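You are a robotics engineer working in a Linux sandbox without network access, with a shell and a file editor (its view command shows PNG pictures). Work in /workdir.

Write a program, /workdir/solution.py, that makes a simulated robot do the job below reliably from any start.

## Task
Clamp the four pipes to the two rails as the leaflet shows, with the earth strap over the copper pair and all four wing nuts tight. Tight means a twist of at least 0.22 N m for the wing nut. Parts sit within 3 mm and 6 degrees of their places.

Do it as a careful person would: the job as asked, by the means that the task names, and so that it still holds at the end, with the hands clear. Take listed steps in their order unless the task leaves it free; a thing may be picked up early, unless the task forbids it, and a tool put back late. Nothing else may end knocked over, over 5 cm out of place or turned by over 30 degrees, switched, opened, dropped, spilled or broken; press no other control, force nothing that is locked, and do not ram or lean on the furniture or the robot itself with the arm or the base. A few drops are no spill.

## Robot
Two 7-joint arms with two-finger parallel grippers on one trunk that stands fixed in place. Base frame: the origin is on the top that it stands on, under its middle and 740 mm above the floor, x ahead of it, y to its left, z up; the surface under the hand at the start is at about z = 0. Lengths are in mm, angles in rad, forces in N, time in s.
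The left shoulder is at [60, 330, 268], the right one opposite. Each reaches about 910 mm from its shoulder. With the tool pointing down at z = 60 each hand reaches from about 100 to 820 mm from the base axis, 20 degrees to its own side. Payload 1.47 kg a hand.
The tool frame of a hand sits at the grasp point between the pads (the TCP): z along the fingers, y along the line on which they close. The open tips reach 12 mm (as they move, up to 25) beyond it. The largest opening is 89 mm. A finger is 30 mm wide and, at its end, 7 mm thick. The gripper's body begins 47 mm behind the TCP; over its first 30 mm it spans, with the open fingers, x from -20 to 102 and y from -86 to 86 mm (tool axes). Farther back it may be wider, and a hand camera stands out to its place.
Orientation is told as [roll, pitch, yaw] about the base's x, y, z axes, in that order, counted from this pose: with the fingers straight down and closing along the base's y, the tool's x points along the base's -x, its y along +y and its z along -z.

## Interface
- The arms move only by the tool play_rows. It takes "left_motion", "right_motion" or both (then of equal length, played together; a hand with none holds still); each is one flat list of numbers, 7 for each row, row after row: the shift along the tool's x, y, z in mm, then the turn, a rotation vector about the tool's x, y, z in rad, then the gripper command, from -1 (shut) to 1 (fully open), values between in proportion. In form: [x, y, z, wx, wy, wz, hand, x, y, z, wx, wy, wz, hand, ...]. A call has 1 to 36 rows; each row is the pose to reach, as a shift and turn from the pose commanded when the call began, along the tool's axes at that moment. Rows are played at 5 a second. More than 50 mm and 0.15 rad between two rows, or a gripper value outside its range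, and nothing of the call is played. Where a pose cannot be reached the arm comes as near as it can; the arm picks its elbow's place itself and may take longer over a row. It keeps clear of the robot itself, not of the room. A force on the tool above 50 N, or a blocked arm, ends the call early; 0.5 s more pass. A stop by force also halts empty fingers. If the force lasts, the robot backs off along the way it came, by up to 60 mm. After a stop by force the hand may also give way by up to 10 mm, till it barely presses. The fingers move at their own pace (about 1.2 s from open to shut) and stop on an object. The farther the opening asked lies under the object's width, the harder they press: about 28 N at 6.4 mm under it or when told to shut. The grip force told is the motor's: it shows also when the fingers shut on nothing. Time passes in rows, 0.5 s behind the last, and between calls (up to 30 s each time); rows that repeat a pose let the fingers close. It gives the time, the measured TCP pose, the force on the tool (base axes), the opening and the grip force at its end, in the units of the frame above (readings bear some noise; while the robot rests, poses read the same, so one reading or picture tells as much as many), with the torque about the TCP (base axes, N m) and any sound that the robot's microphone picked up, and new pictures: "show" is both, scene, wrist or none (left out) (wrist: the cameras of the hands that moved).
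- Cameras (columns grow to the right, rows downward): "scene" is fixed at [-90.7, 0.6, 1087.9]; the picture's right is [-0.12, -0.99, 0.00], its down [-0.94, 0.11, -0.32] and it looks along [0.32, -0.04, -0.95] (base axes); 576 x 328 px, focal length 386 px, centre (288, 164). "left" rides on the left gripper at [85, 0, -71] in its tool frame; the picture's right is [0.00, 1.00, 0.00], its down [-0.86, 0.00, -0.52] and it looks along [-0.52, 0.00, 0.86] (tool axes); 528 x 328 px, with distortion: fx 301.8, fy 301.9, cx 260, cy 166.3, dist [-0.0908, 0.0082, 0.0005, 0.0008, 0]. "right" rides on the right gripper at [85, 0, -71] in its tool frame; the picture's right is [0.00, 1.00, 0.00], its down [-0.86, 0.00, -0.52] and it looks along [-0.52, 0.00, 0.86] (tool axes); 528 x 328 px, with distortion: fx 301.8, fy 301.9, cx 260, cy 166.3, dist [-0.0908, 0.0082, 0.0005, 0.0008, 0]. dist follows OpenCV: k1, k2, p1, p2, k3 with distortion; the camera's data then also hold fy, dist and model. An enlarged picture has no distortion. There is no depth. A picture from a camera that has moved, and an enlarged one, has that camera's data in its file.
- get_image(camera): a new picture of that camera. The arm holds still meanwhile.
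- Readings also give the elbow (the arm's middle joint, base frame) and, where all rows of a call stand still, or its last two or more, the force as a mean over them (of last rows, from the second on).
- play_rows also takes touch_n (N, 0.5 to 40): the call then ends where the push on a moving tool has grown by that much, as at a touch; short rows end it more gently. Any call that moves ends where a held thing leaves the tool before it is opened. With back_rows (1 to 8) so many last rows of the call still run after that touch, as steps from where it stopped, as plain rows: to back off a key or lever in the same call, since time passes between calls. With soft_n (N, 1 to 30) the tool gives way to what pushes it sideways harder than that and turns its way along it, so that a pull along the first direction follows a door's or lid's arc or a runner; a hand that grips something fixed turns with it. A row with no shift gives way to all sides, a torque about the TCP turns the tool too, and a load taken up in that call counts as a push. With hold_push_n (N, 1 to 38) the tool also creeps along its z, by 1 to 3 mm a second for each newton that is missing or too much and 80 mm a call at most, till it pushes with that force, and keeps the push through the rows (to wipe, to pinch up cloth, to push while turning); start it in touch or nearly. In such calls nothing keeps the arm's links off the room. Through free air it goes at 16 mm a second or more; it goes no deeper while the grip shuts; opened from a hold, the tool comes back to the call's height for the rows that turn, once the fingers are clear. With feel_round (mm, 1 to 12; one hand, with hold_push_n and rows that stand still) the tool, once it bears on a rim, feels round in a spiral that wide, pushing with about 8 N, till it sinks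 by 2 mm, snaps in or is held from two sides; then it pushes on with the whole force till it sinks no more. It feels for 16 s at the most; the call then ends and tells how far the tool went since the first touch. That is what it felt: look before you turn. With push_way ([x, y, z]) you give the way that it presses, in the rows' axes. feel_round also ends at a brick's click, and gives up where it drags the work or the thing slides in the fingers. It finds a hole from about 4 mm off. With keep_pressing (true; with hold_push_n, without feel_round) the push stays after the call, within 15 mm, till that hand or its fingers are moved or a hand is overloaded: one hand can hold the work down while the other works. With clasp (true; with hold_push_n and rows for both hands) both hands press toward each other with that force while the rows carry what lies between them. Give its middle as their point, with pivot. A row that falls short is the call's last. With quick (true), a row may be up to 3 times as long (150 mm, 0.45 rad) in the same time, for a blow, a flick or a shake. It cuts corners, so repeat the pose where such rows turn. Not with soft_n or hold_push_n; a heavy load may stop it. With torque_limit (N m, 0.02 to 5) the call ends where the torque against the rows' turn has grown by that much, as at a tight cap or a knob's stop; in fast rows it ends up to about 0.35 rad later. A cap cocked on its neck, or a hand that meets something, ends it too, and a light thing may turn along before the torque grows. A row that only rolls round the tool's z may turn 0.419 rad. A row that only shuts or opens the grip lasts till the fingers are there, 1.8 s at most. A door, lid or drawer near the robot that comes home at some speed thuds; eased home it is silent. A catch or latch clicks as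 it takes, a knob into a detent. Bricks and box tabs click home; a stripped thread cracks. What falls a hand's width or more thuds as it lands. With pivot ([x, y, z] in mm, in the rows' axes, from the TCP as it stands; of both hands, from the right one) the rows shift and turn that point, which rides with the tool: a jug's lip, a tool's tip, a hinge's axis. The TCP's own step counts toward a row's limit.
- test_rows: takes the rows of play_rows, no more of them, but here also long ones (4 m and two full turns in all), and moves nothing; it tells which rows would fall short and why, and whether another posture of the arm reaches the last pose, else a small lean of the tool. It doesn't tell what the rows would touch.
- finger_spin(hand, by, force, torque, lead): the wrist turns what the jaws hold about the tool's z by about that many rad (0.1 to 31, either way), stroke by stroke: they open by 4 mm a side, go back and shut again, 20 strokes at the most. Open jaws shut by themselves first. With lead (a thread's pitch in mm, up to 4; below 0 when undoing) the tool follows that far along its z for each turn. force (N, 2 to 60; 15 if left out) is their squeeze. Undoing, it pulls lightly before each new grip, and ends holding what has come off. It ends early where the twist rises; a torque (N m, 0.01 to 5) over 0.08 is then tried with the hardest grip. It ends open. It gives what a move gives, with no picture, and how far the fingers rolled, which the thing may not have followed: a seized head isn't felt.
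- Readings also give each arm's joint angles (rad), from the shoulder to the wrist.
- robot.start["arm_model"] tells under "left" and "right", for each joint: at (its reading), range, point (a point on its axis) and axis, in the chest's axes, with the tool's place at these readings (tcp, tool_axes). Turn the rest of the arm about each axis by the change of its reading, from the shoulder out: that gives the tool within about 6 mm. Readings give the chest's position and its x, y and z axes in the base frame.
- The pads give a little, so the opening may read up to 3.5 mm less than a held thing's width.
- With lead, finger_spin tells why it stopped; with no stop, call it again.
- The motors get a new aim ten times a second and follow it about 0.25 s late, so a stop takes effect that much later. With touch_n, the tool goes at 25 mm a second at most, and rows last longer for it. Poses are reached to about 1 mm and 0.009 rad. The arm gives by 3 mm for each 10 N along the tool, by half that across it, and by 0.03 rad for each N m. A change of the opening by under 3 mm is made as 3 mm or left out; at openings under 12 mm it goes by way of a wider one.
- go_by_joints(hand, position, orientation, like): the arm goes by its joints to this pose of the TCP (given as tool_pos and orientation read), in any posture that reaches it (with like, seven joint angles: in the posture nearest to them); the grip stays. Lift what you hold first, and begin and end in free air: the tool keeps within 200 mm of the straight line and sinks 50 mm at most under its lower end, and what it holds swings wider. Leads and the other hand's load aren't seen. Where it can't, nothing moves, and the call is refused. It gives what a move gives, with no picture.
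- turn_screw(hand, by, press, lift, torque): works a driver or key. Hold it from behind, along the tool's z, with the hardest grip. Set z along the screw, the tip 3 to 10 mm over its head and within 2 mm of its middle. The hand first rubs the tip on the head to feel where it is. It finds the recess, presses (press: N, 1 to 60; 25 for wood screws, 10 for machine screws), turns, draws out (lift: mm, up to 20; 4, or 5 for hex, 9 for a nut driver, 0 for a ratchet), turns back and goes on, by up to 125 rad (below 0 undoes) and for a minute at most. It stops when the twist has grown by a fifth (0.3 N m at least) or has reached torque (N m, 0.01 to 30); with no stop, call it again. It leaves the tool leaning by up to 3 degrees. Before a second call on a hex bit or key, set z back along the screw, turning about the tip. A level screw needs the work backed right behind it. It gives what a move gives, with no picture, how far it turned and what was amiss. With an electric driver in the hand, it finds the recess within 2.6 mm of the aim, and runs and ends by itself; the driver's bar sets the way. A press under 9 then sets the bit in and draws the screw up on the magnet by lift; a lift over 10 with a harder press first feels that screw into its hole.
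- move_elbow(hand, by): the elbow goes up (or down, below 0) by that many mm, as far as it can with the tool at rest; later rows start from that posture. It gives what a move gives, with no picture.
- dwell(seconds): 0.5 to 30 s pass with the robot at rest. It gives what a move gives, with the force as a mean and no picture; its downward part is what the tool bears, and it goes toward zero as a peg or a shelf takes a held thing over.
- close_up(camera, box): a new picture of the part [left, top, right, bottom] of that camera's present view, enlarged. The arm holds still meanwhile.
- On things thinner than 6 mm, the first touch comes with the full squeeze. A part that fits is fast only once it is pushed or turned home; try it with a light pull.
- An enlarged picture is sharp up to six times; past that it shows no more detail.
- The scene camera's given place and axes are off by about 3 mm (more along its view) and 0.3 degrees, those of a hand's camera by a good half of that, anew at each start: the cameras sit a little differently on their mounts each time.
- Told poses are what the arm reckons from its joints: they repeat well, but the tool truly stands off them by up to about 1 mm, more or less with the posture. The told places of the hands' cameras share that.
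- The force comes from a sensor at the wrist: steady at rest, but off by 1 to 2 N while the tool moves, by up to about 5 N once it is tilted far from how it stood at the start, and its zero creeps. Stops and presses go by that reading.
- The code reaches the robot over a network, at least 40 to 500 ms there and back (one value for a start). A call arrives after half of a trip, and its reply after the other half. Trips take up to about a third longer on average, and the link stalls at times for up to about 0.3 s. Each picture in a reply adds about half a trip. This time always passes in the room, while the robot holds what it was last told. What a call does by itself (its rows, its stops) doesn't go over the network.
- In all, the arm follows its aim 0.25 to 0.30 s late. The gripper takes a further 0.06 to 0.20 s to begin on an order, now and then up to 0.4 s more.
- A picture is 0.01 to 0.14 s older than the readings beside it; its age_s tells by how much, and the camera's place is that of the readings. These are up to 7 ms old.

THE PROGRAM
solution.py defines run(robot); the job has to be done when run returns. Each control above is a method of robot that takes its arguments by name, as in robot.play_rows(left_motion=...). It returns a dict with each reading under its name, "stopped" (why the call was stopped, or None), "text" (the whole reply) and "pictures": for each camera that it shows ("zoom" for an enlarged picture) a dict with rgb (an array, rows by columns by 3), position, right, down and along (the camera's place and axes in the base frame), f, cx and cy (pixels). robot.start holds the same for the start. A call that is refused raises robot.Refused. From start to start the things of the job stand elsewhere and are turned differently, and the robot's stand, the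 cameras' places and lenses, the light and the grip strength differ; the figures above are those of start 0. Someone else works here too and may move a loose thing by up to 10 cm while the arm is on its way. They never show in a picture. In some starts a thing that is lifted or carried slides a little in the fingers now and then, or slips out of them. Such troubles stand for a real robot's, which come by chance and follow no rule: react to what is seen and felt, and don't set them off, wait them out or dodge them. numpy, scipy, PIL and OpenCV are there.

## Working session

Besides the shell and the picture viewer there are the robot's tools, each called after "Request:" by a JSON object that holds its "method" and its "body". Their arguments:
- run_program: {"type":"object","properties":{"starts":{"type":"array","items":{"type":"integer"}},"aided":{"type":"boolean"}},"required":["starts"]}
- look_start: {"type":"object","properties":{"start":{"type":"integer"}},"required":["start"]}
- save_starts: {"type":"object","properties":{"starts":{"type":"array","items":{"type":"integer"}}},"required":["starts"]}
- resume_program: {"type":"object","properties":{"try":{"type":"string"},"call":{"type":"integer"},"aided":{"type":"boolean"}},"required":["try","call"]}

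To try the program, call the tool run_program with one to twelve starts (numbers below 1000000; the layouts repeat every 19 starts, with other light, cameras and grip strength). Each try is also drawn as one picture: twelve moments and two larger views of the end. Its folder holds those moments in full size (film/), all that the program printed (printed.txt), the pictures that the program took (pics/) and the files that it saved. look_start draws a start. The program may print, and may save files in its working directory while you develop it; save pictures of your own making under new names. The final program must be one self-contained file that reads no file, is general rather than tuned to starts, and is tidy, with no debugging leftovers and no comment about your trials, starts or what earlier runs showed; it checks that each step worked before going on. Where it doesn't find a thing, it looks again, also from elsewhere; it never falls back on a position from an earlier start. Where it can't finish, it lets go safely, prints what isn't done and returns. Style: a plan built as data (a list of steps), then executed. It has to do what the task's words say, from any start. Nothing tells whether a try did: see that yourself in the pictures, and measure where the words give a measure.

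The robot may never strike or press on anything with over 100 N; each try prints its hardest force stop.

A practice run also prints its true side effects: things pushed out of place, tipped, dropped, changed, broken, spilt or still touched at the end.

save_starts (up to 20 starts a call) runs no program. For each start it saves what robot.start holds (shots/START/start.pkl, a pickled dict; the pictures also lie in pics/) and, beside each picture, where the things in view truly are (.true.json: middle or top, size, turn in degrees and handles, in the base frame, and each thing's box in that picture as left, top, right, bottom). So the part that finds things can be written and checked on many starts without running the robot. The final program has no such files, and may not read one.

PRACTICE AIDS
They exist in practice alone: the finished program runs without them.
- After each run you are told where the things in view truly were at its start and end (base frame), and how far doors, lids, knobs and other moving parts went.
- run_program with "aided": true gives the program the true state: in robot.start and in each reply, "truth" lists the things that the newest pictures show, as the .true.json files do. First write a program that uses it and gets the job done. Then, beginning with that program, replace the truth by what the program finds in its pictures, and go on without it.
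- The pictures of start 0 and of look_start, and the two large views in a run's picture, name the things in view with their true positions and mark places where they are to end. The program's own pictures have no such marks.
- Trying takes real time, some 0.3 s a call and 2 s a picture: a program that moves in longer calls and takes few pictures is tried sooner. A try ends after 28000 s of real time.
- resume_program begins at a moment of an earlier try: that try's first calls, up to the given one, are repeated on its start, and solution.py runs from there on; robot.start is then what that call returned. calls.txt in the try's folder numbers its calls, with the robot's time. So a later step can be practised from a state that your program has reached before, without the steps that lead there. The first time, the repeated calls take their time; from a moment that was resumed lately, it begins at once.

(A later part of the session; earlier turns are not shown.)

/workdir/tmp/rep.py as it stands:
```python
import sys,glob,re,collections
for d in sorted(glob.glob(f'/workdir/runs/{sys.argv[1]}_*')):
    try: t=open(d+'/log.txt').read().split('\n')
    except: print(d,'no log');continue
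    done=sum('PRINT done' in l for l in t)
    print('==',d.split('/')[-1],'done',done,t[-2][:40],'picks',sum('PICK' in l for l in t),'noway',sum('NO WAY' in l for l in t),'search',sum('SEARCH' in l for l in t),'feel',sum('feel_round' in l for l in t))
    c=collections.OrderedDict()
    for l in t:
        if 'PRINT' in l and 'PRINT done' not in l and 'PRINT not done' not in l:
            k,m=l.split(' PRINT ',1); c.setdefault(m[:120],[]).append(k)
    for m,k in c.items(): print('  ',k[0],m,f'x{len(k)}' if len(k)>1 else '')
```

Request:
{"method": "run_program", "body": {"starts": [128,133,134,135,136,137,138,139,140,141]}}

```text
start 128: the program ran to its end; ended at 1938 s after 940 calls; force stops 0; side effects: none; picture: runs/064_start128/film.png
truly, at the start (base frame, mm): small clamp saddle middle [204.0, -448.0, 11.0], turned 99.0 degrees; small clamp top middle [46.0, -604.0, 11.0], turned 65.0 degrees; hot copper pipe middle [340.0, 3.0, 17.0], turned -90.0 degrees; small clamp saddle middle [377.0, -429.0, 11.0], turned -3.0 degrees; small clamp top middle [476.0, -558.0, 11.0], turned 96.0 degrees; cold copper pipe middle [340.0, 53.0, 17.0], turned -90.0 degrees; large clamp saddle middle [186.0, -558.0, 14.0], turned -50.0 degrees; large clamp top middle [368.0, -510.0, 13.0], turned -53.0 degrees; waste pipe middle [340.0, 108.0, 22.0], turned -90.0 degrees; large clamp saddle middle [249.0, -690.0, 14.0], turned -144.0 degrees; large clamp top middle [424.0, -658.0, 13.0], turned -39.0 degrees; waste pipe middle [340.0, 169.0, 22.0], turned -90.0 degrees; earth strap middle [13.0, -132.0, 10.0], turned -57.0 degrees; wing nut middle [200.0, -38.0, 7.0], turned -27.0 degrees; wing nut middle [454.0, -160.0, 7.0], turned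 -32.0 degrees; wing nut middle [470.0, -383.0, 7.0], turned 149.0 degrees
truly, at the end (base frame, mm): small clamp saddle middle [275.0, -148.0, 32.0], turned 90.0 degrees; small clamp top middle [276.0, -148.0, 53.0], turned -90.0 degrees; hot copper pipe middle [340.0, -127.0, 43.0], turned -90.0 degrees; small clamp saddle middle [405.0, -148.0, 32.0], turned 90.0 degrees; small clamp top middle [406.0, -148.0, 54.0], turned -90.0 degrees; cold copper pipe middle [339.0, -169.0, 43.0], turned -90.0 degrees; large clamp saddle middle [405.0, -266.0, 35.0], turned 90.0 degrees; large clamp top middle [406.0, -266.0, 61.0], turned 90.0 degrees; waste pipe middle [340.0, -240.0, 48.0], turned -90.0 degrees; large clamp saddle middle [275.0, -266.0, 35.0], turned -90.0 degrees; large clamp top middle [274.0, -265.0, 61.0], turned 90.0 degrees; waste pipe middle [340.0, -292.0, 48.0], turned -90.0 degrees; earth strap middle [339.0, -149.0, 74.0], turned 180.0 degrees; wing nut middle [405.0, -266.0, 84.0], turned 81.0 degrees; wing nut middle [275.0, -266.0, 84.0], turned -77.0 degrees; wing nut middle [275.0, -148.0, 77.0], turned 23.0 degrees
end 1938.0 940

start 133: the program ran to its end; ended at 1931 s after 1084 calls; force stops 0; side effects: none; picture: runs/064_start133/film.png
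truly, at the start (base frame, mm): small clamp top middle [332.0, -246.0, 11.0], turned 52.0 degrees; hot copper pipe middle [340.0, 203.0, 17.0], turned -90.0 degrees; small clamp saddle middle [230.0, -254.0, 11.0], turned 99.0 degrees; small clamp top middle [41.0, -119.0, 11.0], turned 77.0 degrees; cold copper pipe middle [340.0, 253.0, 17.0], turned -90.0 degrees; large clamp saddle middle [177.0, -467.0, 14.0], turned 122.0 degrees; large clamp top middle [375.0, -441.0, 13.0], turned -74.0 degrees; waste pipe middle [340.0, 308.0, 22.0], turned -90.0 degrees; large clamp saddle middle [248.0, -373.0, 14.0], turned -88.0 degrees; large clamp top middle [442.0, -229.0, 13.0], turned 57.0 degrees; waste pipe middle [340.0, 369.0, 22.0], turned -90.0 degrees; earth strap middle [180.0, 234.0, 10.0], turned -71.0 degrees; wing nut middle [421.0, 158.0, 7.0], turned -168.0 degrees; wing nut middle [83.0, -11.0, 7.0], turned -56.0 degrees; wing nut middle [451.0, 27.0, 7.0], turned 34.0 degrees; wing nut middle [29.0, -238.0, 7.0], turned 116.0 degrees
truly, at the end (base frame, mm): small clamp saddle middle [275.0, 53.0, 32.0], turned -90.0 degrees; small clamp top middle [274.0, 53.0, 54.0], turned 90.0 degrees; hot copper pipe middle [340.0, 73.0, 43.0], turned -90.0 degrees; small clamp saddle middle [405.0, 52.0, 32.0], turned 90.0 degrees; small clamp top middle [406.0, 52.0, 53.0], turned -90.0 degrees; cold copper pipe middle [339.0, 31.0, 43.0], turned -90.0 degrees; large clamp saddle middle [275.0, -65.0, 35.0], turned -90.0 degrees; large clamp top middle [405.0, -65.0, 61.0], turned 90.0 degrees; waste pipe middle [340.0, -39.0, 48.0], turned -90.0 degrees; large clamp saddle middle [406.0, -65.0, 35.0], turned 90.0 degrees; large clamp top middle [275.0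, -65.0, 61.0], turned 90.0 degrees; waste pipe middle [338.0, -91.0, 48.0], turned -90.0 degrees; earth strap middle [340.0, 53.0, 74.0], turned 0.0 degrees; wing nut middle [405.0, 52.0, 77.0], turned -165.0 degrees; wing nut middle [275.0, -66.0, 84.0], turned -92.0 degrees; wing nut middle [275.0, 52.0, 77.0], turned -31.0 degrees
end 1931.3 1081

start 134: the program ran to its end; ended at 1599 s after 1012 calls; force stops 0; side effects: none; picture: runs/064_start134/film.png
truly, at the start (base frame, mm): small clamp saddle middle [116.0, 172.0, 11.0], turned 14.0 degrees; small clamp top middle [116.0, 45.0, 11.0], turned 92.0 degrees; hot copper pipe middle [340.0, 403.0, 17.0], turned -90.0 degrees; small clamp saddle middle [86.0, -111.0, 11.0], turned 77.0 degrees; small clamp top middle [469.0, -119.0, 11.0], turned 47.0 degrees; cold copper pipe middle [340.0, 453.0, 17.0], turned -90.0 degrees; large clamp saddle middle [383.0, -41.0, 14.0], turned 112.0 degrees; large clamp top middle [564.0, -143.0, 13.0], turned -96.0 degrees; waste pipe middle [340.0, 508.0, 22.0], turned -90.0 degrees; large clamp saddle middle [452.0, -278.0, 14.0], turned 135.0 degrees; large clamp top middle [253.0, -107.0, 13.0], turned 117.0 degrees; waste pipe middle [340.0, 569.0, 22.0], turned -90.0 degrees; earth strap middle [143.0, 450.0, 10.0], turned 166.0 degrees; wing nut middle [186.0, 579.0, 7.0], turned 67.0 degrees; wing nut middle [160.0, 306.0, 7.0], turned -8.0 degrees; wing nut middle [185.0, 103.0, 7.0], turned -147.0 degrees
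truly, at the end (base frame, mm): small clamp saddle middle [275.0, 252.0, 32.0], turned 90.0 degrees; small clamp top middle [405.0, 252.0, 53.0], turned 90.0 degrees; hot copper pipe middle [341.0, 273.0, 43.0], turned -90.0 degrees; small clamp saddle middle [405.0, 252.0, 32.0], turned -90.0 degrees; small clamp top middle [275.0, 253.0, 54.0], turned 90.0 degrees; cold copper pipe middle [339.0, 231.0, 43.0], turned -90.0 degrees; large clamp saddle middle [275.0, 134.0, 35.0], turned 90.0 degrees; large clamp top middle [275.0, 134.0, 61.0], turned -90.0 degrees; waste pipe middle [340.0, 108.0, 48.0], turned -90.0 degrees; large clamp saddle middle [405.0, 134.0, 35.0], turned -90.0 degrees; large clamp top middle [405.0, 134.0, 61.0], turned 90.0 degrees; waste pipe middle [339.0, 160.0, 48.0], turned -90.0 degrees; earth strap middle [341.0, 253.0, 74.0], turned 0.0 degrees; wing nut middle [405.0, 252.0, 77.0], turned 34.0 degrees; wing nut middle [405.0, 134.0, 84.0], turned 50.0 degrees; wing nut middle [275.0, 252.0, 77.0], turned -46.0 degrees
end 1599.1 997

start 135: the program ran to its end; ended at 1813 s after 1212 calls; force stops 0; side effects: none; picture: runs/064_start135/film.png
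truly, at the start (base frame, mm): small clamp saddle middle [153.0, 9.0, 11.0], turned 77.0 degrees; small clamp top middle [540.0, -45.0, 11.0], turned -38.0 degrees; hot copper pipe middle [340.0, 403.0, 17.0], turned -90.0 degrees; small clamp saddle middle [219.0, -183.0, 11.0], turned -22.0 degrees; small clamp top middle [286.0, -32.0, 11.0], turned 51.0 degrees; cold copper pipe middle [340.0, 453.0, 17.0], turned -90.0 degrees; large clamp saddle middle [441.0, -56.0, 14.0], turned 108.0 degrees; large clamp top middle [610.0, -133.0, 13.0], turned -8.0 degrees; waste pipe middle [340.0, 508.0, 22.0], turned -90.0 degrees; large clamp saddle middle [309.0, -302.0, 14.0], turned -31.0 degrees; large clamp top middle [426.0, -243.0, 13.0], turned 120.0 degrees; waste pipe middle [340.0, 569.0, 22.0], turned -90.0 degrees; earth strap middle [141.0, 485.0, 10.0], turned -66.0 degrees; wing nut middle [170.0, 112.0, 7.0], turned 152.0 degrees; wing nut middle [109.0, 167.0, 7.0], turned 28.0 degrees; wing nut middle [192.0, 257.0, 7.0], turned -173.0 degrees
truly, at the end (base frame, mm): small clamp saddle middle [275.0, 252.0, 32.0], turned 90.0 degrees; small clamp top middle [406.0, 252.0, 54.0], turned -90.0 degrees; hot copper pipe middle [340.0, 273.0, 43.0], turned -90.0 degrees; small clamp saddle middle [405.0, 253.0, 32.0], turned -90.0 degrees; small clamp top middle [274.0, 252.0, 53.0], turned 90.0 degrees; cold copper pipe middle [340.0, 231.0, 43.0], turned -90.0 degrees; large clamp saddle middle [275.0, 134.0, 35.0], turned 90.0 degrees; large clamp top middle [404.0, 135.0, 61.0], turned 90.0 degrees; waste pipe middle [340.0, 161.0, 48.0], turned -90.0 degrees; large clamp saddle middle [405.0, 135.0, 35.0], turned 90.0 degrees; large clamp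 top middle [274.0, 134.0, 61.0], turned -90.0 degrees; waste pipe middle [340.0, 109.0, 48.0], turned -90.0 degrees; earth strap middle [340.0, 252.0, 74.0], turned -179.0 degrees; wing nut middle [275.0, 252.0, 77.0], turned 19.0 degrees; wing nut middle [405.0, 134.0, 84.0], turned 80.0 degrees; wing nut middle [405.0, 252.0, 77.0], turned 111.0 degrees
end 1812.4 1089

start 136: the program ran to its end; ended at 1697 s after 886 calls; force stops 0; side effects: none; picture: runs/064_start136/film.png
truly, at the start (base frame, mm): small clamp saddle middle [361.0, -427.0, 11.0], turned -91.0 degrees; hot copper pipe middle [340.0, 203.0, 17.0], turned -90.0 degrees; small clamp saddle middle [178.0, -170.0, 11.0], turned -100.0 degrees; small clamp top middle [474.0, -243.0, 11.0], turned -82.0 degrees; cold copper pipe middle [340.0, 253.0, 17.0], turned -90.0 degrees; large clamp saddle middle [208.0, -319.0, 14.0], turned 15.0 degrees; large clamp top middle [543.0, -322.0, 13.0], turned -77.0 degrees; waste pipe middle [340.0, 308.0, 22.0], turned -90.0 degrees; large clamp saddle middle [179.0, -456.0, 14.0], turned 165.0 degrees; large clamp top middle [439.0, -400.0, 13.0], turned 132.0 degrees; waste pipe middle [340.0, 369.0, 22.0], turned -90.0 degrees; earth strap middle [72.0, 144.0, 10.0], turned -104.0 degrees; wing nut middle [444.0, 159.0, 7.0], turned 16.0 degrees; wing nut middle [199.0, -78.0, 7.0], turned -53.0 degrees; wing nut middle [473.0, -126.0, 7.0], turned 43.0 degrees; leaflet middle [635.0, -10.0, 133.0], turned -82.0 degrees
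truly, at the end (base frame, mm): small clamp saddle middle [275.0, 52.0, 32.0], turned 90.0 degrees; small clamp top middle [404.0, 53.0, 54.0], turned 90.0 degrees; hot copper pipe middle [340.0, 74.0, 43.0], turned -90.0 degrees; small clamp saddle middle [405.0, 53.0, 32.0], turned -90.0 degrees; small clamp top middle [275.0, 52.0, 54.0], turned -90.0 degrees; cold copper pipe middle [340.0, 32.0, 43.0], turned -90.0 degrees; large clamp saddle middle [405.0, -65.0, 35.0], turned -90.0 degrees; large clamp top middle [275.0, -66.0, 61.0], turned 90.0 degrees; waste pipe middle [339.0, -91.0, 48.0], turned -90.0 degrees; large clamp saddle middle [276.0, -66.0, 35.0], turned 90.0 degrees; large clamp top middle [405.0, -65.0, 61.0], turned -90.0 degrees; waste pipe middle [340.0, -39.0, 48.0], turned -90.0 degrees; earth strap middle [341.0, 53.0, 74.0], turned 180.0 degrees; wing nut middle [405.0, -66.0, 84.0], turned -83.0 degrees; wing nut middle [275.0, 52.0, 77.0], turned -51.0 degrees; wing nut middle [275.0, -66.0, 84.0], turned -89.0 degrees
end 1697.1 879

start 137: the program ran to its end; ended at 2001 s after 1025 calls; force stops 0; side effects: none; picture: runs/064_start137/film.png
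truly, at the start (base frame, mm): small clamp saddle middle [86.0, 109.0, 11.0], turned 176.0 degrees; small clamp top middle [244.0, -19.0, 11.0], turned 97.0 degrees; hot copper pipe middle [340.0, 403.0, 17.0], turned -90.0 degrees; small clamp top middle [186.0, -203.0, 11.0], turned -86.0 degrees; cold copper pipe middle [340.0, 453.0, 17.0], turned -90.0 degrees; large clamp saddle middle [140.0, -26.0, 14.0], turned -99.0 degrees; large clamp top middle [403.0, -200.0, 13.0], turned -85.0 degrees; waste pipe middle [340.0, 508.0, 22.0], turned -90.0 degrees; large clamp saddle middle [334.0, -250.0, 14.0], turned -114.0 degrees; large clamp top middle [527.0, -92.0, 13.0], turned -22.0 degrees; waste pipe middle [340.0, 569.0, 22.0], turned -90.0 degrees; earth strap middle [99.0, 559.0, 10.0], turned -8.0 degrees; wing nut middle [174.0, 133.0, 7.0], turned 62.0 degrees; wing nut middle [189.0, 449.0, 7.0], turned -67.0 degrees; wing nut middle [468.0, 254.0, 7.0], turned 159.0 degrees; wing nut middle [76.0, 222.0, 7.0], turned 93.0 degrees
truly, at the end (base frame, mm): small clamp saddle middle [275.0, 252.0, 32.0], turned 90.0 degrees; small clamp top middle [274.0, 253.0, 54.0], turned 90.0 degrees; hot copper pipe middle [340.0, 273.0, 43.0], turned -90.0 degrees; small clamp saddle middle [405.0, 252.0, 32.0], turned -90.0 degrees; small clamp top middle [405.0, 252.0, 53.0], turned -90.0 degrees; cold copper pipe middle [340.0, 231.0, 43.0], turned -90.0 degrees; large clamp saddle middle [276.0, 134.0, 35.0], turned -90.0 degrees; large clamp top middle [275.0, 134.0, 61.0], turned -90.0 degrees; waste pipe middle [340.0, 108.0, 48.0], turned -90.0 degrees; large clamp saddle middle [405.0, 134.0, 35.0], turned -90.0 degrees; large clamp top middle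 [405.0, 134.0, 61.0], turned 90.0 degrees; waste pipe middle [339.0, 160.0, 48.0], turned -90.0 degrees; earth strap middle [339.0, 253.0, 74.0], turned 0.0 degrees; wing nut middle [405.0, 252.0, 77.0], turned -143.0 degrees; wing nut middle [275.0, 134.0, 84.0], turned -88.0 degrees; wing nut middle [275.0, 252.0, 77.0], turned 142.0 degrees
end 2000.3 1023

start 138: the program ran to its end; ended at 1705 s after 983 calls; force stops 0; side effects: none; picture: runs/064_start138/film.png
truly, at the start (base frame, mm): small clamp saddle middle [94.0, 88.0, 11.0], turned 179.0 degrees; small clamp top middle [143.0, -33.0, 11.0], turned -49.0 degrees; hot copper pipe middle [340.0, 303.0, 17.0], turned -90.0 degrees; small clamp saddle middle [238.0, -129.0, 11.0], turned -36.0 degrees; small clamp top middle [614.0, -203.0, 11.0], turned -65.0 degrees; cold copper pipe middle [340.0, 353.0, 17.0], turned -90.0 degrees; large clamp saddle middle [103.0, -153.0, 14.0], turned -60.0 degrees; large clamp top middle [380.0, -107.0, 13.0], turned 170.0 degrees; waste pipe middle [340.0, 408.0, 22.0], turned -90.0 degrees; large clamp saddle middle [251.0, -381.0, 14.0], turned -97.0 degrees; large clamp top middle [407.0, -324.0, 13.0], turned 108.0 degrees; waste pipe middle [340.0, 469.0, 22.0], turned -90.0 degrees; earth strap middle [150.0, 248.0, 10.0], turned -4.0 degrees; wing nut middle [35.0, 176.0, 7.0], turned -54.0 degrees; wing nut middle [135.0, 175.0, 7.0], turned 30.0 degrees; wing nut middle [447.0, 4.0, 7.0], turned -2.0 degrees
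truly, at the end (base frame, mm): small clamp saddle middle [405.0, 152.0, 32.0], turned 90.0 degrees; small clamp top middle [276.0, 151.0, 53.0], turned -90.0 degrees; hot copper pipe middle [339.0, 173.0, 43.0], turned -90.0 degrees; small clamp saddle middle [275.0, 151.0, 32.0], turned 90.0 degrees; small clamp top middle [406.0, 152.0, 54.0], turned 91.0 degrees; cold copper pipe middle [339.0, 131.0, 43.0], turned -90.0 degrees; large clamp saddle middle [275.0, 33.0, 35.0], turned -90.0 degrees; large clamp top middle [276.0, 34.0, 61.0], turned -90.0 degrees; waste pipe middle [339.0, 7.0, 48.0], turned -90.0 degrees; large clamp saddle middle [405.0, 33.0, 35.0], turned 90.0 degrees; large clamp top middle [406.0, 33.0, 61.0], turned -90.0 degrees; waste pipe middle [340.0, 59.0, 48.0], turned -90.0 degrees; earth strap middle [340.0, 152.0, 74.0], turned -179.0 degrees; wing nut middle [405.0, 34.0, 84.0], turned 36.0 degrees; wing nut middle [275.0, 34.0, 84.0], turned -77.0 degrees; wing nut middle [405.0, 152.0, 77.0], turned 114.0 degrees
end 1704.6 975

start 139: the program ran to its end; ended at 2018 s after 1176 calls; force stops 0; side effects: none; picture: runs/064_start139/film.png
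truly, at the start (base frame, mm): small clamp saddle middle [363.0, -620.0, 11.0], turned 82.0 degrees; small clamp top middle [242.0, -729.0, 11.0], turned -28.0 degrees; hot copper pipe middle [290.0, -47.0, 17.0], turned -90.0 degrees; small clamp saddle middle [389.0, -518.0, 11.0], turned 96.0 degrees; small clamp top middle [62.0, -457.0, 11.0], turned 32.0 degrees; cold copper pipe middle [290.0, 3.0, 17.0], turned -90.0 degrees; large clamp saddle middle [41.0, -680.0, 14.0], turned -102.0 degrees; large clamp top middle [213.0, -565.0, 13.0], turned -123.0 degrees; waste pipe middle [290.0, 58.0, 22.0], turned -90.0 degrees; large clamp saddle middle [485.0, -520.0, 14.0], turned -168.0 degrees; large clamp top middle [487.0, -668.0, 13.0], turned 62.0 degrees; waste pipe middle [290.0, 119.0, 22.0], turned -90.0 degrees; earth strap middle [160.0, -255.0, 10.0], turned 92.0 degrees; wing nut middle [405.0, -253.0, 6.0], turned 178.0 degrees; wing nut middle [291.0, -97.0, 6.0], turned 168.0 degrees; leaflet middle [552.0, -247.0, 133.0], turned -86.0 degrees
truly, at the end (base frame, mm): small clamp saddle middle [226.0, -198.0, 32.0], turned 90.0 degrees; small clamp top middle [224.0, -198.0, 53.0], turned -90.0 degrees; hot copper pipe middle [290.0, -177.0, 43.0], turned -90.0 degrees; small clamp saddle middle [355.0, -198.0, 32.0], turned -90.0 degrees; small clamp top middle [356.0, -198.0, 54.0], turned 90.0 degrees; cold copper pipe middle [289.0, -219.0, 43.0], turned -90.0 degrees; large clamp saddle middle [226.0, -316.0, 35.0], turned -90.0 degrees; large clamp top middle [354.0, -317.0, 61.0], turned 90.0 degrees; waste pipe middle [289.0, -291.0, 48.0], turned -90.0 degrees; large clamp saddle middle [356.0, -317.0, 35.0], turned -90.0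 degrees; large clamp top middle [226.0, -316.0, 61.0], turned 90.0 degrees; waste pipe middle [290.0, -343.0, 48.0], turned -90.0 degrees; earth strap middle [289.0, -199.0, 74.0], turned -180.0 degrees; wing nut middle [225.0, -198.0, 77.0], turned -177.0 degrees; wing nut middle [355.0, -198.0, 77.0], turned 128.0 degrees; wing nut middle [355.0, -316.0, 84.0], turned 83.0 degrees
end 2018.4 1149

start 140: the program ran to its end; ended at 1549 s after 892 calls; force stops 0; side effects: none; picture: runs/064_start140/film.png
truly, at the start (base frame, mm): small clamp saddle middle [112.0, -30.0, 11.0], turned 10.0 degrees; small clamp top middle [395.0, -168.0, 11.0], turned 168.0 degrees; hot copper pipe middle [340.0, 303.0, 17.0], turned -90.0 degrees; small clamp saddle middle [523.0, -280.0, 11.0], turned -125.0 degrees; small clamp top middle [440.0, -98.0, 11.0], turned -151.0 degrees; cold copper pipe middle [340.0, 353.0, 17.0], turned -90.0 degrees; large clamp saddle middle [233.0, -318.0, 14.0], turned -91.0 degrees; large clamp top middle [297.0, -244.0, 13.0], turned 99.0 degrees; waste pipe middle [340.0, 408.0, 22.0], turned -90.0 degrees; large clamp saddle middle [149.0, -141.0, 14.0], turned 99.0 degrees; large clamp top middle [404.0, -266.0, 13.0], turned 23.0 degrees; waste pipe middle [340.0, 469.0, 22.0], turned -90.0 degrees; earth strap middle [171.0, 489.0, 10.0], turned 73.0 degrees; wing nut middle [166.0, 364.0, 7.0], turned 126.0 degrees; wing nut middle [290.0, -111.0, 7.0], turned 130.0 degrees; wing nut middle [129.0, 39.0, 7.0], turned 33.0 degrees
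truly, at the end (base frame, mm): small clamp saddle middle [275.0, 153.0, 32.0], turned 90.0 degrees; small clamp top middle [275.0, 153.0, 54.0], turned -90.0 degrees; hot copper pipe middle [340.0, 174.0, 43.0], turned -90.0 degrees; small clamp saddle middle [405.0, 152.0, 32.0], turned 90.0 degrees; small clamp top middle [405.0, 153.0, 53.0], turned 90.0 degrees; cold copper pipe middle [340.0, 132.0, 43.0], turned -90.0 degrees; large clamp saddle middle [406.0, 34.0, 35.0], turned -90.0 degrees; large clamp top middle [405.0, 35.0, 61.0], turned 90.0 degrees; waste pipe middle [339.0, 9.0, 48.0], turned -90.0 degrees; large clamp top middle [274.0, 35.0, 61.0], turned 89.0 degrees; waste pipe middle [340.0, 61.0, 48.0], turned -90.0 degrees; earth strap middle [340.0, 153.0, 74.0], turned 0.0 degrees; wing nut middle [405.0, 34.0, 84.0], turned -146.0 degrees; wing nut middle [405.0, 152.0, 77.0], turned 19.0 degrees; wing nut middle [275.0, 34.0, 84.0], turned -89.0 degrees; wing nut middle [275.0, 152.0, 77.0], turned -33.0 degrees
end 1548.6 891

start 141: the program ran to its end; ended at 1733 s after 935 calls; force stops 0; side effects: none; picture: runs/064_start141/film.png
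truly, at the start (base frame, mm): small clamp top middle [281.0, -536.0, 11.0], turned 137.0 degrees; hot copper pipe middle [340.0, 103.0, 17.0], turned -90.0 degrees; small clamp saddle middle [421.0, -578.0, 11.0], turned 156.0 degrees; small clamp top middle [450.0, -301.0, 11.0], turned -29.0 degrees; cold copper pipe middle [340.0, 153.0, 17.0], turned -90.0 degrees; large clamp saddle middle [220.0, -391.0, 14.0], turned 154.0 degrees; large clamp top middle [327.0, -359.0, 13.0], turned -75.0 degrees; waste pipe middle [340.0, 208.0, 22.0], turned -90.0 degrees; large clamp saddle middle [582.0, -450.0, 14.0], turned 40.0 degrees; large clamp top middle [415.0, -409.0, 13.0], turned -99.0 degrees; waste pipe middle [340.0, 269.0, 22.0], turned -90.0 degrees; earth strap middle [124.0, 112.0, 10.0], turned 136.0 degrees; wing nut middle [42.0, -230.0, 7.0], turned -128.0 degrees; wing nut middle [93.0, -442.0, 7.0], turned -33.0 degrees; leaflet middle [641.0, -96.0, 133.0], turned -90.0 degrees
truly, at the end (base frame, mm): small clamp saddle middle [275.0, -47.0, 32.0], turned -90.0 degrees; small clamp top middle [404.0, -47.0, 53.0], turned -90.0 degrees; hot copper pipe middle [339.0, -26.0, 43.0], turned -90.0 degrees; small clamp saddle middle [405.0, -47.0, 32.0], turned -90.0 degrees; small clamp top middle [274.0, -47.0, 54.0], turned 90.0 degrees; cold copper pipe middle [339.0, -68.0, 43.0], turned -90.0 degrees; large clamp saddle middle [405.0, -166.0, 35.0], turned -90.0 degrees; large clamp top middle [274.0, -165.0, 61.0], turned 90.0 degrees; waste pipe middle [339.0, -192.0, 48.0], turned -90.0 degrees; large clamp saddle middle [275.0, -165.0, 35.0], turned 90.0 degrees; large clamp top middle [405.0, -166.0, 61.0], turned 90.0 degrees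; waste pipe middle [339.0, -140.0, 48.0], turned -90.0 degrees; earth strap middle [340.0, -47.0, 74.0], turned 0.0 degrees; wing nut middle [405.0, -166.0, 84.0], turned -94.0 degrees; wing nut middle [275.0, -48.0, 77.0], turned -54.0 degrees; wing nut middle [405.0, -48.0, 77.0], turned -139.0 degrees
end 1733.2 920
```

```bash
cd /workdir; python3 tmp/rep.py 064; grep -h LOOK runs/064_*/log.txt; grep -h "cal " runs/064_*/log.txt
```

```text
== 064_start128 done 23 [1938|940] END cpu 103.571355265 picks 23 noway 0 search 3 feel 2
   [153|72] small saddle on the near rail: the fingers shut on 0 mm instead of 30 mm 
   [223|118] small saddle on the far rail: the small saddle isn't where it was seen 
   [1318|690] wing nut on the far small top tight: the wing nut doesn't show on its stud 
== 064_start133 done 23 [1931|1081] END cpu 143.630717974 picks 26 noway 1 search 5 feel 3
   [518|366] small top on the far rail: the small top slipped out of the fingers 
== 064_start134 done 23 [1599|997] END cpu 118.306823686 picks 24 noway 4 search 1 feel 2
   [164|111] small saddle on the far rail: the fingers shut on 0 mm instead of 30 mm 
   [169|114] small saddle on the far rail: the small saddle isn't where it was seen 
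== 064_start135 done 23 [1812|1089] END cpu 98.151552688 picks 26 noway 5 search 4 feel 0
   [174|114] small saddle on the far rail: the small saddle slipped out of the fingers x2
   [575|390] room beside the plate: the wing nut slipped out of the fingers 
== 064_start136 done 23 [1697|879] END cpu 84.920943602 picks 22 noway 0 search 2 feel 0
   [677|414] small top on the far rail: the fingers shut on 0 mm instead of 30 mm 
   [693|422] small top on the far rail: the small top isn't where it was seen 
== 064_start137 done 23 [2000|1023] END cpu 130.597588135 picks 27 noway 0 search 3 feel 0
   [741|480] wing nut on the near small top: the wing nut slipped out of the fingers 
   [1048|606] wing nut on the far small top: the wing nut slipped out of the fingers 
   [1667|878] wing nut on the far large top: the wing nut slipped out of the fingers 
== 064_start138 done 23 [1705|975] END cpu 89.73522459 picks 22 noway 0 search 3 feel 1
   [1479|875] wing nut on the far large top: the wing nut slipped out of the fingers 
== 064_start139 done 23 [2018|1149] END cpu 105.554802646 picks 25 noway 1 search 0 feel 1
== 064_start140 done 23 [1549|891] END cpu 97.026735402 picks 22 noway 0 search 1 feel 1
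   [1098|701] wing nut on the near large top: the wing nut doesn't catch the thread 
   [1099|702] wing nut on the near large top: the left hand doesn't get to the seat x2
   [1116|714] wing nut on the near large top: the wing nut isn't where it was seen 
== 064_start141 done 23 [1733|920] END cpu 121.897574124 picks 23 noway 1 search 2 feel 2
   [126|68] small saddle on the near rail: the fingers shut on 0 mm instead of 30 mm 
   [187|110] small saddle on the far rail: the small saddle isn't where it was seen 
[1931|938] LOOK 0.61/0.6 0.58/1.0 0.55/0.8 0.53/1.0 0.81/2.0 0.86/0.7 0.88/0.9 0.88/1.0 0.79/1.0 0.88/2.2 0.89/1.2 0.88/1.3 0.84/1.9 0.80/1.1 0.78/0.9 0.78/0.7 0.74/0.5
[1926|1079] LOOK 0.53/0.9 0.76/1.1 0.78/0.9 0.33/0.4 0.84/1.0 0.90/1.2 0.96/0.5 0.95/0.3 0.82/2.0 0.86/0.9 0.88/2.2 0.89/2.4 0.87/1.5 0.83/1.4 0.77/0.7 0.78/0.6 0.84/1.5
[1594|995] LOOK 0.67/0.3 0.78/1.0 0.71/0.7 0.77/0.9 0.90/1.0 0.94/1.6 0.95/1.4 0.96/1.3 0.87/0.7 0.89/0.5 0.94/0.4 0.89/0.5 0.91/0.7 0.80/0.4 0.85/0.6 0.82/0.3 0.82/0.2
[1807|1087] LOOK 0.63/0.4 0.74/0.1 0.69/0.6 0.79/0.5 0.83/1.6 0.88/0.7 0.96/1.5 0.93/1.2 0.83/2.0 0.89/0.6 0.89/0.3 0.91/1.1 0.91/1.6 0.80/0.9 0.82/0.4 0.72/0.5 0.80/0.9
[1690|877] LOOK 0.67/1.6 0.66/0.9 0.56/0.6 0.87/2.0 0.85/0.8 0.92/1.2 0.97/1.5 0.94/1.2 0.87/1.9 0.89/1.5 0.91/1.5 0.89/1.9 0.90/2.1 0.82/0.6 0.76/2.1 0.85/0.4 0.70/1.6
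[1994|1021] LOOK 0.61/0.2 0.89/1.4 0.69/0.9 0.78/1.8 0.90/0.4 0.94/1.1 0.96/1.3 0.95/1.9 0.85/0.9 0.86/0.3 0.93/0.8 0.90/0.8 0.95/1.3 0.82/0.9 0.77/0.9 0.73/0.5 0.67/1.2
[1699|973] LOOK 0.70/1.1 0.72/1.0 0.82/0.6 0.80/1.5 0.87/1.5 0.80/0.8 0.87/0.8 0.93/0.6 0.86/1.9 0.92/1.7 0.89/0.8 0.88/1.2 0.86/0.8 0.82/0.8 0.82/0.5 0.86/0.2 0.75/0.7
[2008|1145] LOOK 0.77/1.3 0.68/1.0 0.57/0.7 0.69/1.2 0.83/1.9 0.83/1.3 0.86/0.7 0.86/1.1 0.78/2.6 0.91/2.3 0.88/2.6 0.90/2.3 0.82/1.0 0.77/0.9 0.77/0.8 0.81/1.3 0.80/0.8
[1543|889] LOOK 0.79/0.8 0.82/0.6 0.66/1.4 0.70/1.7 0.81/1.9 0.85/1.9 0.86/1.7 0.88/2.2 0.86/1.8 0.91/2.7 0.90/2.0 0.82/2.2 0.88/1.9 0.83/0.8 0.77/0.7 0.77/1.0 0.77/0.9
[1728|918] LOOK 0.59/1.6 0.75/0.7 0.63/0.4 0.74/0.9 0.86/1.8 0.88/1.6 0.95/1.2 0.93/0.9 0.84/0.8 0.90/1.1 0.90/1.1 0.92/1.9 0.87/1.6 0.83/0.7 0.76/0.4 0.76/0.6 0.79/0.5
[77|45] cal right [-1.6 -2.4 -1.3  0.3 -0.1  0. ] [ 340.9 -210.3   -0.2] b-0 l180
[108|58] cal left [-0.3  0.3  0.5 -0.  -0.   0. ] [ 341.1 -209.1   -0. ] b-0 l180
[66|45] cal right [-1.9  0.2 -2.7  0.  -0.3 -0. ] [338.5  -8.2  -0.6] b0 l180
[92|58] cal left [ 0.5  2.  -2.8 -0.2  0.1  0. ] [340.2  -8.6  -1. ] b0 l180
[57|47] cal right [ 0.3  1.4  2.  -0.   0.1  0. ] [340.2 189.6   0.5] b-0 l180
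[81|60] cal left [-1.4  1.8  0.8 -0.2 -0.2 -0. ] [340.2 190.2   0.7] b-0 l180
[62|48] cal right [-0.6 -0.7 -1.6  0.1 -0.  -0. ] [339.9 190.9   0.2] b0 l180
[87|61] cal left [-0.9  0.2  1.  -0.1 -0.1 -0. ] [340.5 190.5   0.5] b0 l180
[74|46] cal right [-0.6  1.6  0.2 -0.1 -0.1 -0. ] [339.4 -10.1  -0. ] b0 l180
[100|57] cal left [-0.2  1.4 -0.  -0.2 -0.   0. ] [341.1  -9.3  -0.1] b-0 l180
[75|46] cal right [ 0.4 -0.2  0.1  0.1  0.1  0. ] [339.5 190.6  -0.3] b-0 l180
[105|59] cal left [ 0.1 -0.5 -1.8  0.1 -0.  -0. ] [340.2 189.4  -0.5] b-0 l180
[61|46] cal right [-0.   0.3 -1.9 -0.   0.   0. ] [340.5  89.9   0.1] b-0 l180
[90|59] cal left [-0.2 -1.3  1.3  0.2 -0.  -0. ] [340.5  89.3   0.4] b0 l180
[71|46] cal right [-0.7  0.7  1.  -0.  -0.   0. ] [ 290.6 -260.6    0.1] b0 l180
[99|59] cal left [-0.4  1.4 -1.7 -0.2 -0.   0. ] [ 289.8 -260.2    0.3] b-0 l180
[57|45] cal right [ 0.3 -1.  -1.5  0.1  0.   0. ] [339.7  90.6  -0. ] b-0 l180
[84|58] cal left [-0.6  0.9  4.4 -0.1 -0.  -0. ] [340.4  89.4   0.4] b-0 l180
[65|44] cal right [ 0.8  0.6  2.2 -0.1  0.   0. ] [ 339.4 -109.2    1. ] b-0 l180
[88|55] cal left [ 0.7  0.6 -0.6 -0.   0.   0. ] [ 339.6 -109.     0.9] b-0 l180
```

View /workdir/runs/064_start128/film.png

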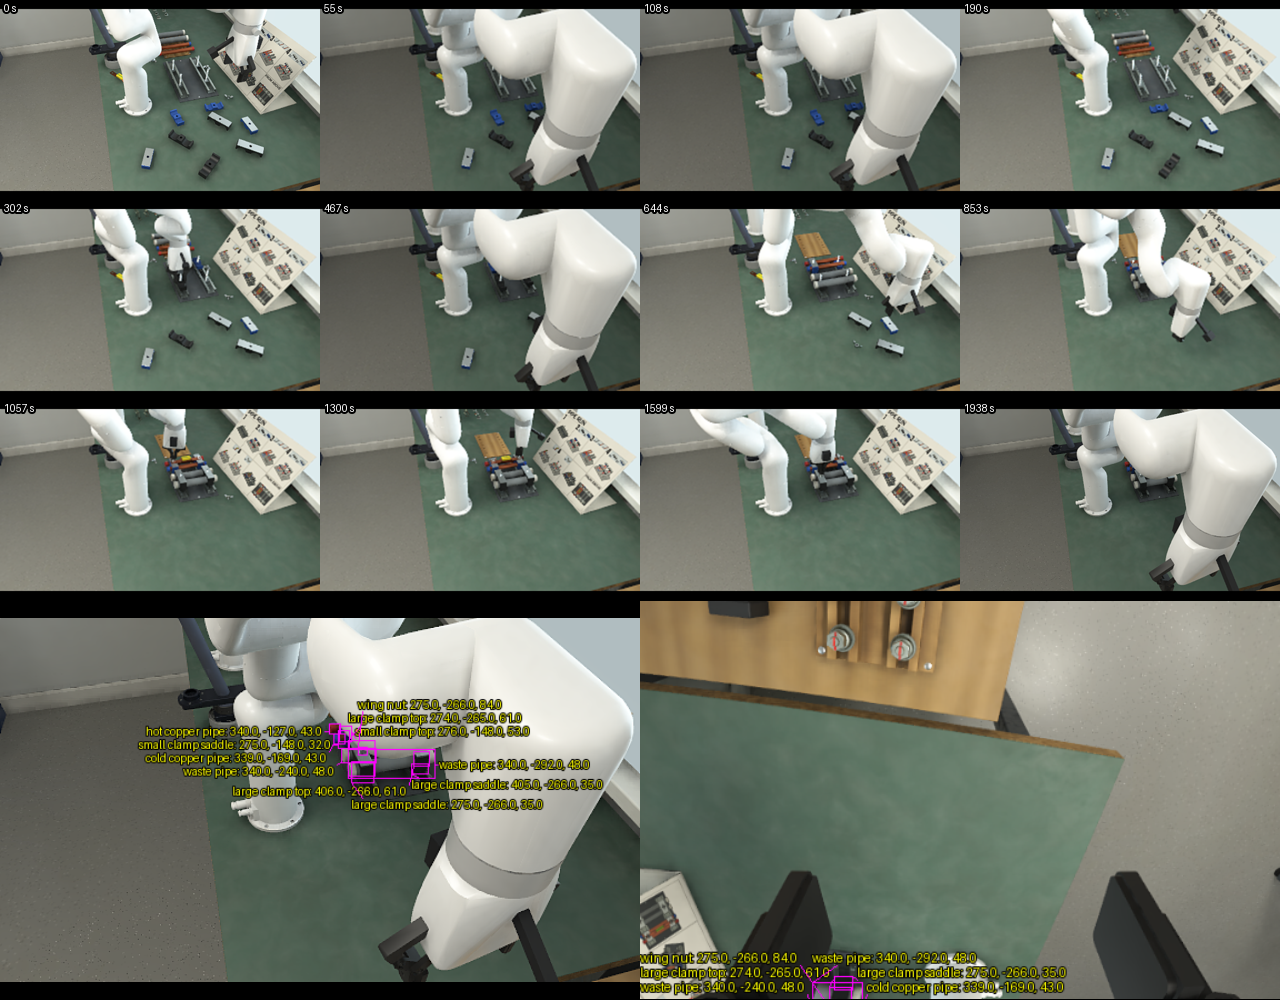

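```bash
cd /workdir; awk -F'[][|]' '$2>=1290 && $2<1380' runs/064_start128/log.txt | cut -c1-220; echo; awk -F'[][|]' '$2>=1040 && $2<1200' runs/064_start140/log.txt | cut -c1-240
```

```text
[1297|674]     play r {'torque_limit': 0.15} [ 405.1 -148.   107.5] F [-0.2  1.   0.9] Tz -0.12 w 3.9 q7 0.681 ['st 16 (right hand): the torque grew by the amount asked']
[1318|690] PRINT wing nut on the far small top tight: the wing nut doesn't show on its stud
[1326|695]   nut [ 0.   0.2 -2.   0.   0.  16.4] 0.21 
[1329|696]     play r {'touch_n': 4} [ 406.2 -148.4  107.1] F [-0.3  0.1  0.7] Tz -0.01 w 60.0 q7 -1.607 
[1335|698]     play r {'torque_limit': 0.15} [ 405.7 -148.8  107.6] F [-0.1 -0.1  0.8] Tz -0.32 w 3.9 q7 1.243 ['st 2 (right hand): the torque grew by the amount asked']
[1342|703]   nut [ 0.   1.1 -0.3  0.  -0.   2.4] 0.27 
[1342|703] PRINT done: wing nut on the far small top tight
[1353|707]    test left hand would fall short: row 1 (row 1: the arm would meet the robot's body; short by 471.0 mm and 1.344 rad; another posture of the arm reaches the last pose)
[1360|710] inspect wing nut [201.1 -37.5   6.7] moved [ 1.  -0.2 -0. ] q0.87 up-0.18 
[1364|712] PICK wing nut left w 39 [196.8 -45.2  24.7] b-118 l0 cost 6.8 relay
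[1367|713]     play l {'touch_n': 2} [197.6 -45.4  22.7] F [0.7 0.2 0. ] Tz -0.01 w 48.3 q7 -0.81 ['st 8 (left hand): touch']
[1372|717]   load [ 0.3 -0.4  0.1 -0.5 -0.   0. ] borne 0.53 w38.9 

[1042|661]     play l {'touch_n': 4} [134.1  32.2  24.5] F [-0.1  0.9 -0.7] Tz -0.01 w 47.6 q7 0.333 
[1045|664]   load [ 0.1 -0.2 -0.8 -0.8  0.   0. ] borne 0.97 w38.9 
[1057|670]     play l {'touch_n': 3} [479.5 302.7  28.2] F [-1.4  0.3  0.8] Tz 0.16 w 38.9 q7 -2.756 ['st 14 (left hand): touch']
[1060|672] SET DOWN [479.6 290.   10.6]
[1072|680] inspect wing nut [479.7 297.8  10.7] moved [0.1 7.9 0.1] q0.64 up1.00 
[1075|682] PICK wing nut left w 4 [479.7 297.8  36.5] b-0 l0 cost 2.4 direct
[1077|683]     play l {'touch_n': 4} [479.8 297.9  36.5] F [-0.1  0.5 -0.8] Tz -0.01 w 23.5 q7 0.065 
[1079|686]   load [15.2 -0.  -0.5 -0.   0.5 -0.1] borne 0.74 w4.1 
[1085|693]   stud [0.1 0.  0. ] 0.66
[1086|696]   stud [ 0.8 -0.2  0. ] 0.45
[1086|697]   load [ 7.5  0.1  0.1 -0.   0.8 -0.1] borne 0.80 w4.1 
[1092|699]     play l {'touch_n': 4} [299.1  33.4 117.5] F [-0.3  0.7 -0.7] Tz -0.02 w 4.1 q7 0.89 
[1092|699]   lowered over 5.6 (from 17.5) [0.3 0. ]
[1096|700]     play l {'hold_push_n': 4} [264.7  12.6 110.4] F [ 1.2 -0.8  4. ] Tz -0.02 w 4.1 q7 -1.091 
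[1098|701]     play l {'touch_n': 6} [265.1  14.1 113.8] F [-0.5  0.7 -1. ] Tz -0.01 w 4.1 q7 -1.087 
[1098|701] PRINT wing nut on the near large top: the wing nut doesn't catch the thread
[1099|702] PRINT wing nut on the near large top: the left hand doesn't get to the seat
[1099|702] PRINT wing nut on the near large top: the left hand doesn't get to the seat
[1109|708]     play l {'touch_n': 3} [480.1 267.1  36.2] F [-0.7  0.8  0.2] Tz -0.02 w 4.1 q7 -1.41 ['st 15 (left hand): touch']
[1111|710] SET DOWN [480.  290.1  10.6]
[1116|714] PRINT wing nut on the near large top: the wing nut isn't where it was seen
[1116|714] SEARCH wing nut [480.  290.1  10.6] {}
[1118|716] found [165. 363.] q0.95 u-0.2; [481. 267.] q0.77 u1.0
[1126|719] inspect wing nut [481.1 266.8  10.6] moved [ 0.5 -0.1  0.1] q0.78 up1.00 
[1129|721] PICK wing nut left w 4 [481.1 266.8  36.3] b-90 l0 cost 2.5 direct
[1131|722]     play l {'touch_n': 4} [481.3 266.4  36.1] F [-0.7  0.8 -0.6] Tz -0.03 w 24.1 q7 -1.424 
[1134|725]   load [ 0.8 -0.2  0.3  0.  -0.2 -0.1] borne 0.78 w4.1 
[1142|733]   stud [ 0.4 -0.2  0. ] 0.64
[1143|736]   stud [ 0.8 -0.2  0. ] 0.49
[1143|737]   load [-0.4 -0.1  0.1 -0.   0.4 -0.1] borne 0.68 w4.1 
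[1148|739]     play l {'touch_n': 4} [276.4  32.9 123.2] F [-0.5  1.1 -0.4] Tz -0.02 w 4.1 q7 0.953 ['st 7 (left hand): touch']
[1148|739]   lowered over 11.7 (from 17.5) [-0.2 -0. ]
[1148|740]   load [-0.  -0.   0.1 -0.  -0.6 -0.1] borne 0.74 w4.1 
[1155|741]     play l {'hold_push_n': 5, 'feel_round': 3} [275.9  34.4 119. ] F [-0.3  0.7  0.2] Tz -0.03 w 4.1 q7 0.927 ['the left tool went since the first touch: [0.0, 0.5, -0.1]', 'st 3 (left hand): it sank and bears again, or is held f
[1159|742]     play l {'hold_push_n': 4} [274.8  32.8 118.5] F [-1.7  1.6  2.3] Tz 0.0 w 4.1 q7 -1.138 
[1161|743]     play l {'touch_n': 6} [274.8  32.9 118.5] F [-0.5  1.3 -1. ] Tz -0.04 w 4.1 q7 -1.136 ['st 8 (left hand): touch']
[1164|745] PRINT done: wing nut on the near large top
[1170|750]   nut [-0.   0.3  7.1 -0.  -0.  15.2] 0.41 
[1172|751]     play l {'touch_n': 4} [274.7  33.9 121. ] F [-0.5  0.8 -0.4] Tz -0.02 w 60.0 q7 1.709 
[1178|753]     play l {'torque_limit': 0.15} [275.1  34.  121.4] F [-0.3  0.7 -0.6] Tz -0.03 w 4.1 q7 -1.883 
[1186|755]     play l {'torque_limit': 0.15} [274.6  33.6 120.5] F [-0.8  1.2 -0.6] Tz -0.02 w 4.1 q7 -1.878 
[1194|757]     play l {'torque_limit': 0.15} [274.7  33.8 119.5] F [-0.5  0.9 -0.8] Tz -0.03 w 4.1 q7 -1.876 
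```

```bash
cd /workdir/tmp; cat v.py; python3 v.py 064_start140 680 686 697 725 737 740
```

```text
"""v.py RUN n1 n2 ... : montage of raw pictures by call number -> tmp/a.png"""
import sys,pickle,cv2,numpy as np
ps={p['n']:p for p in pickle.load(open(f'/workdir/runs/{sys.argv[1]}/pics.pkl','rb'))}
ims=[]
for n in sys.argv[2:]:
    k=min(ps,key=lambda k:abs(k-int(n))); im=cv2.resize(ps[k]['pic']['rgb'][:,:,:3],(528,328))[:,:,::-1].copy()
    cv2.putText(im,str(k),(4,20),0,0.7,(0,255,255),2); ims.append(im)
c=3 if len(ims)>4 or len(ims)==3 else min(2,len(ims))
while len(ims)%c: ims.append(ims[0]*0)
cv2.imwrite('/workdir/tmp/a.png',np.vstack([np.hstack(ims[i:i+c]) for i in range(0,len(ims),c)]))
```

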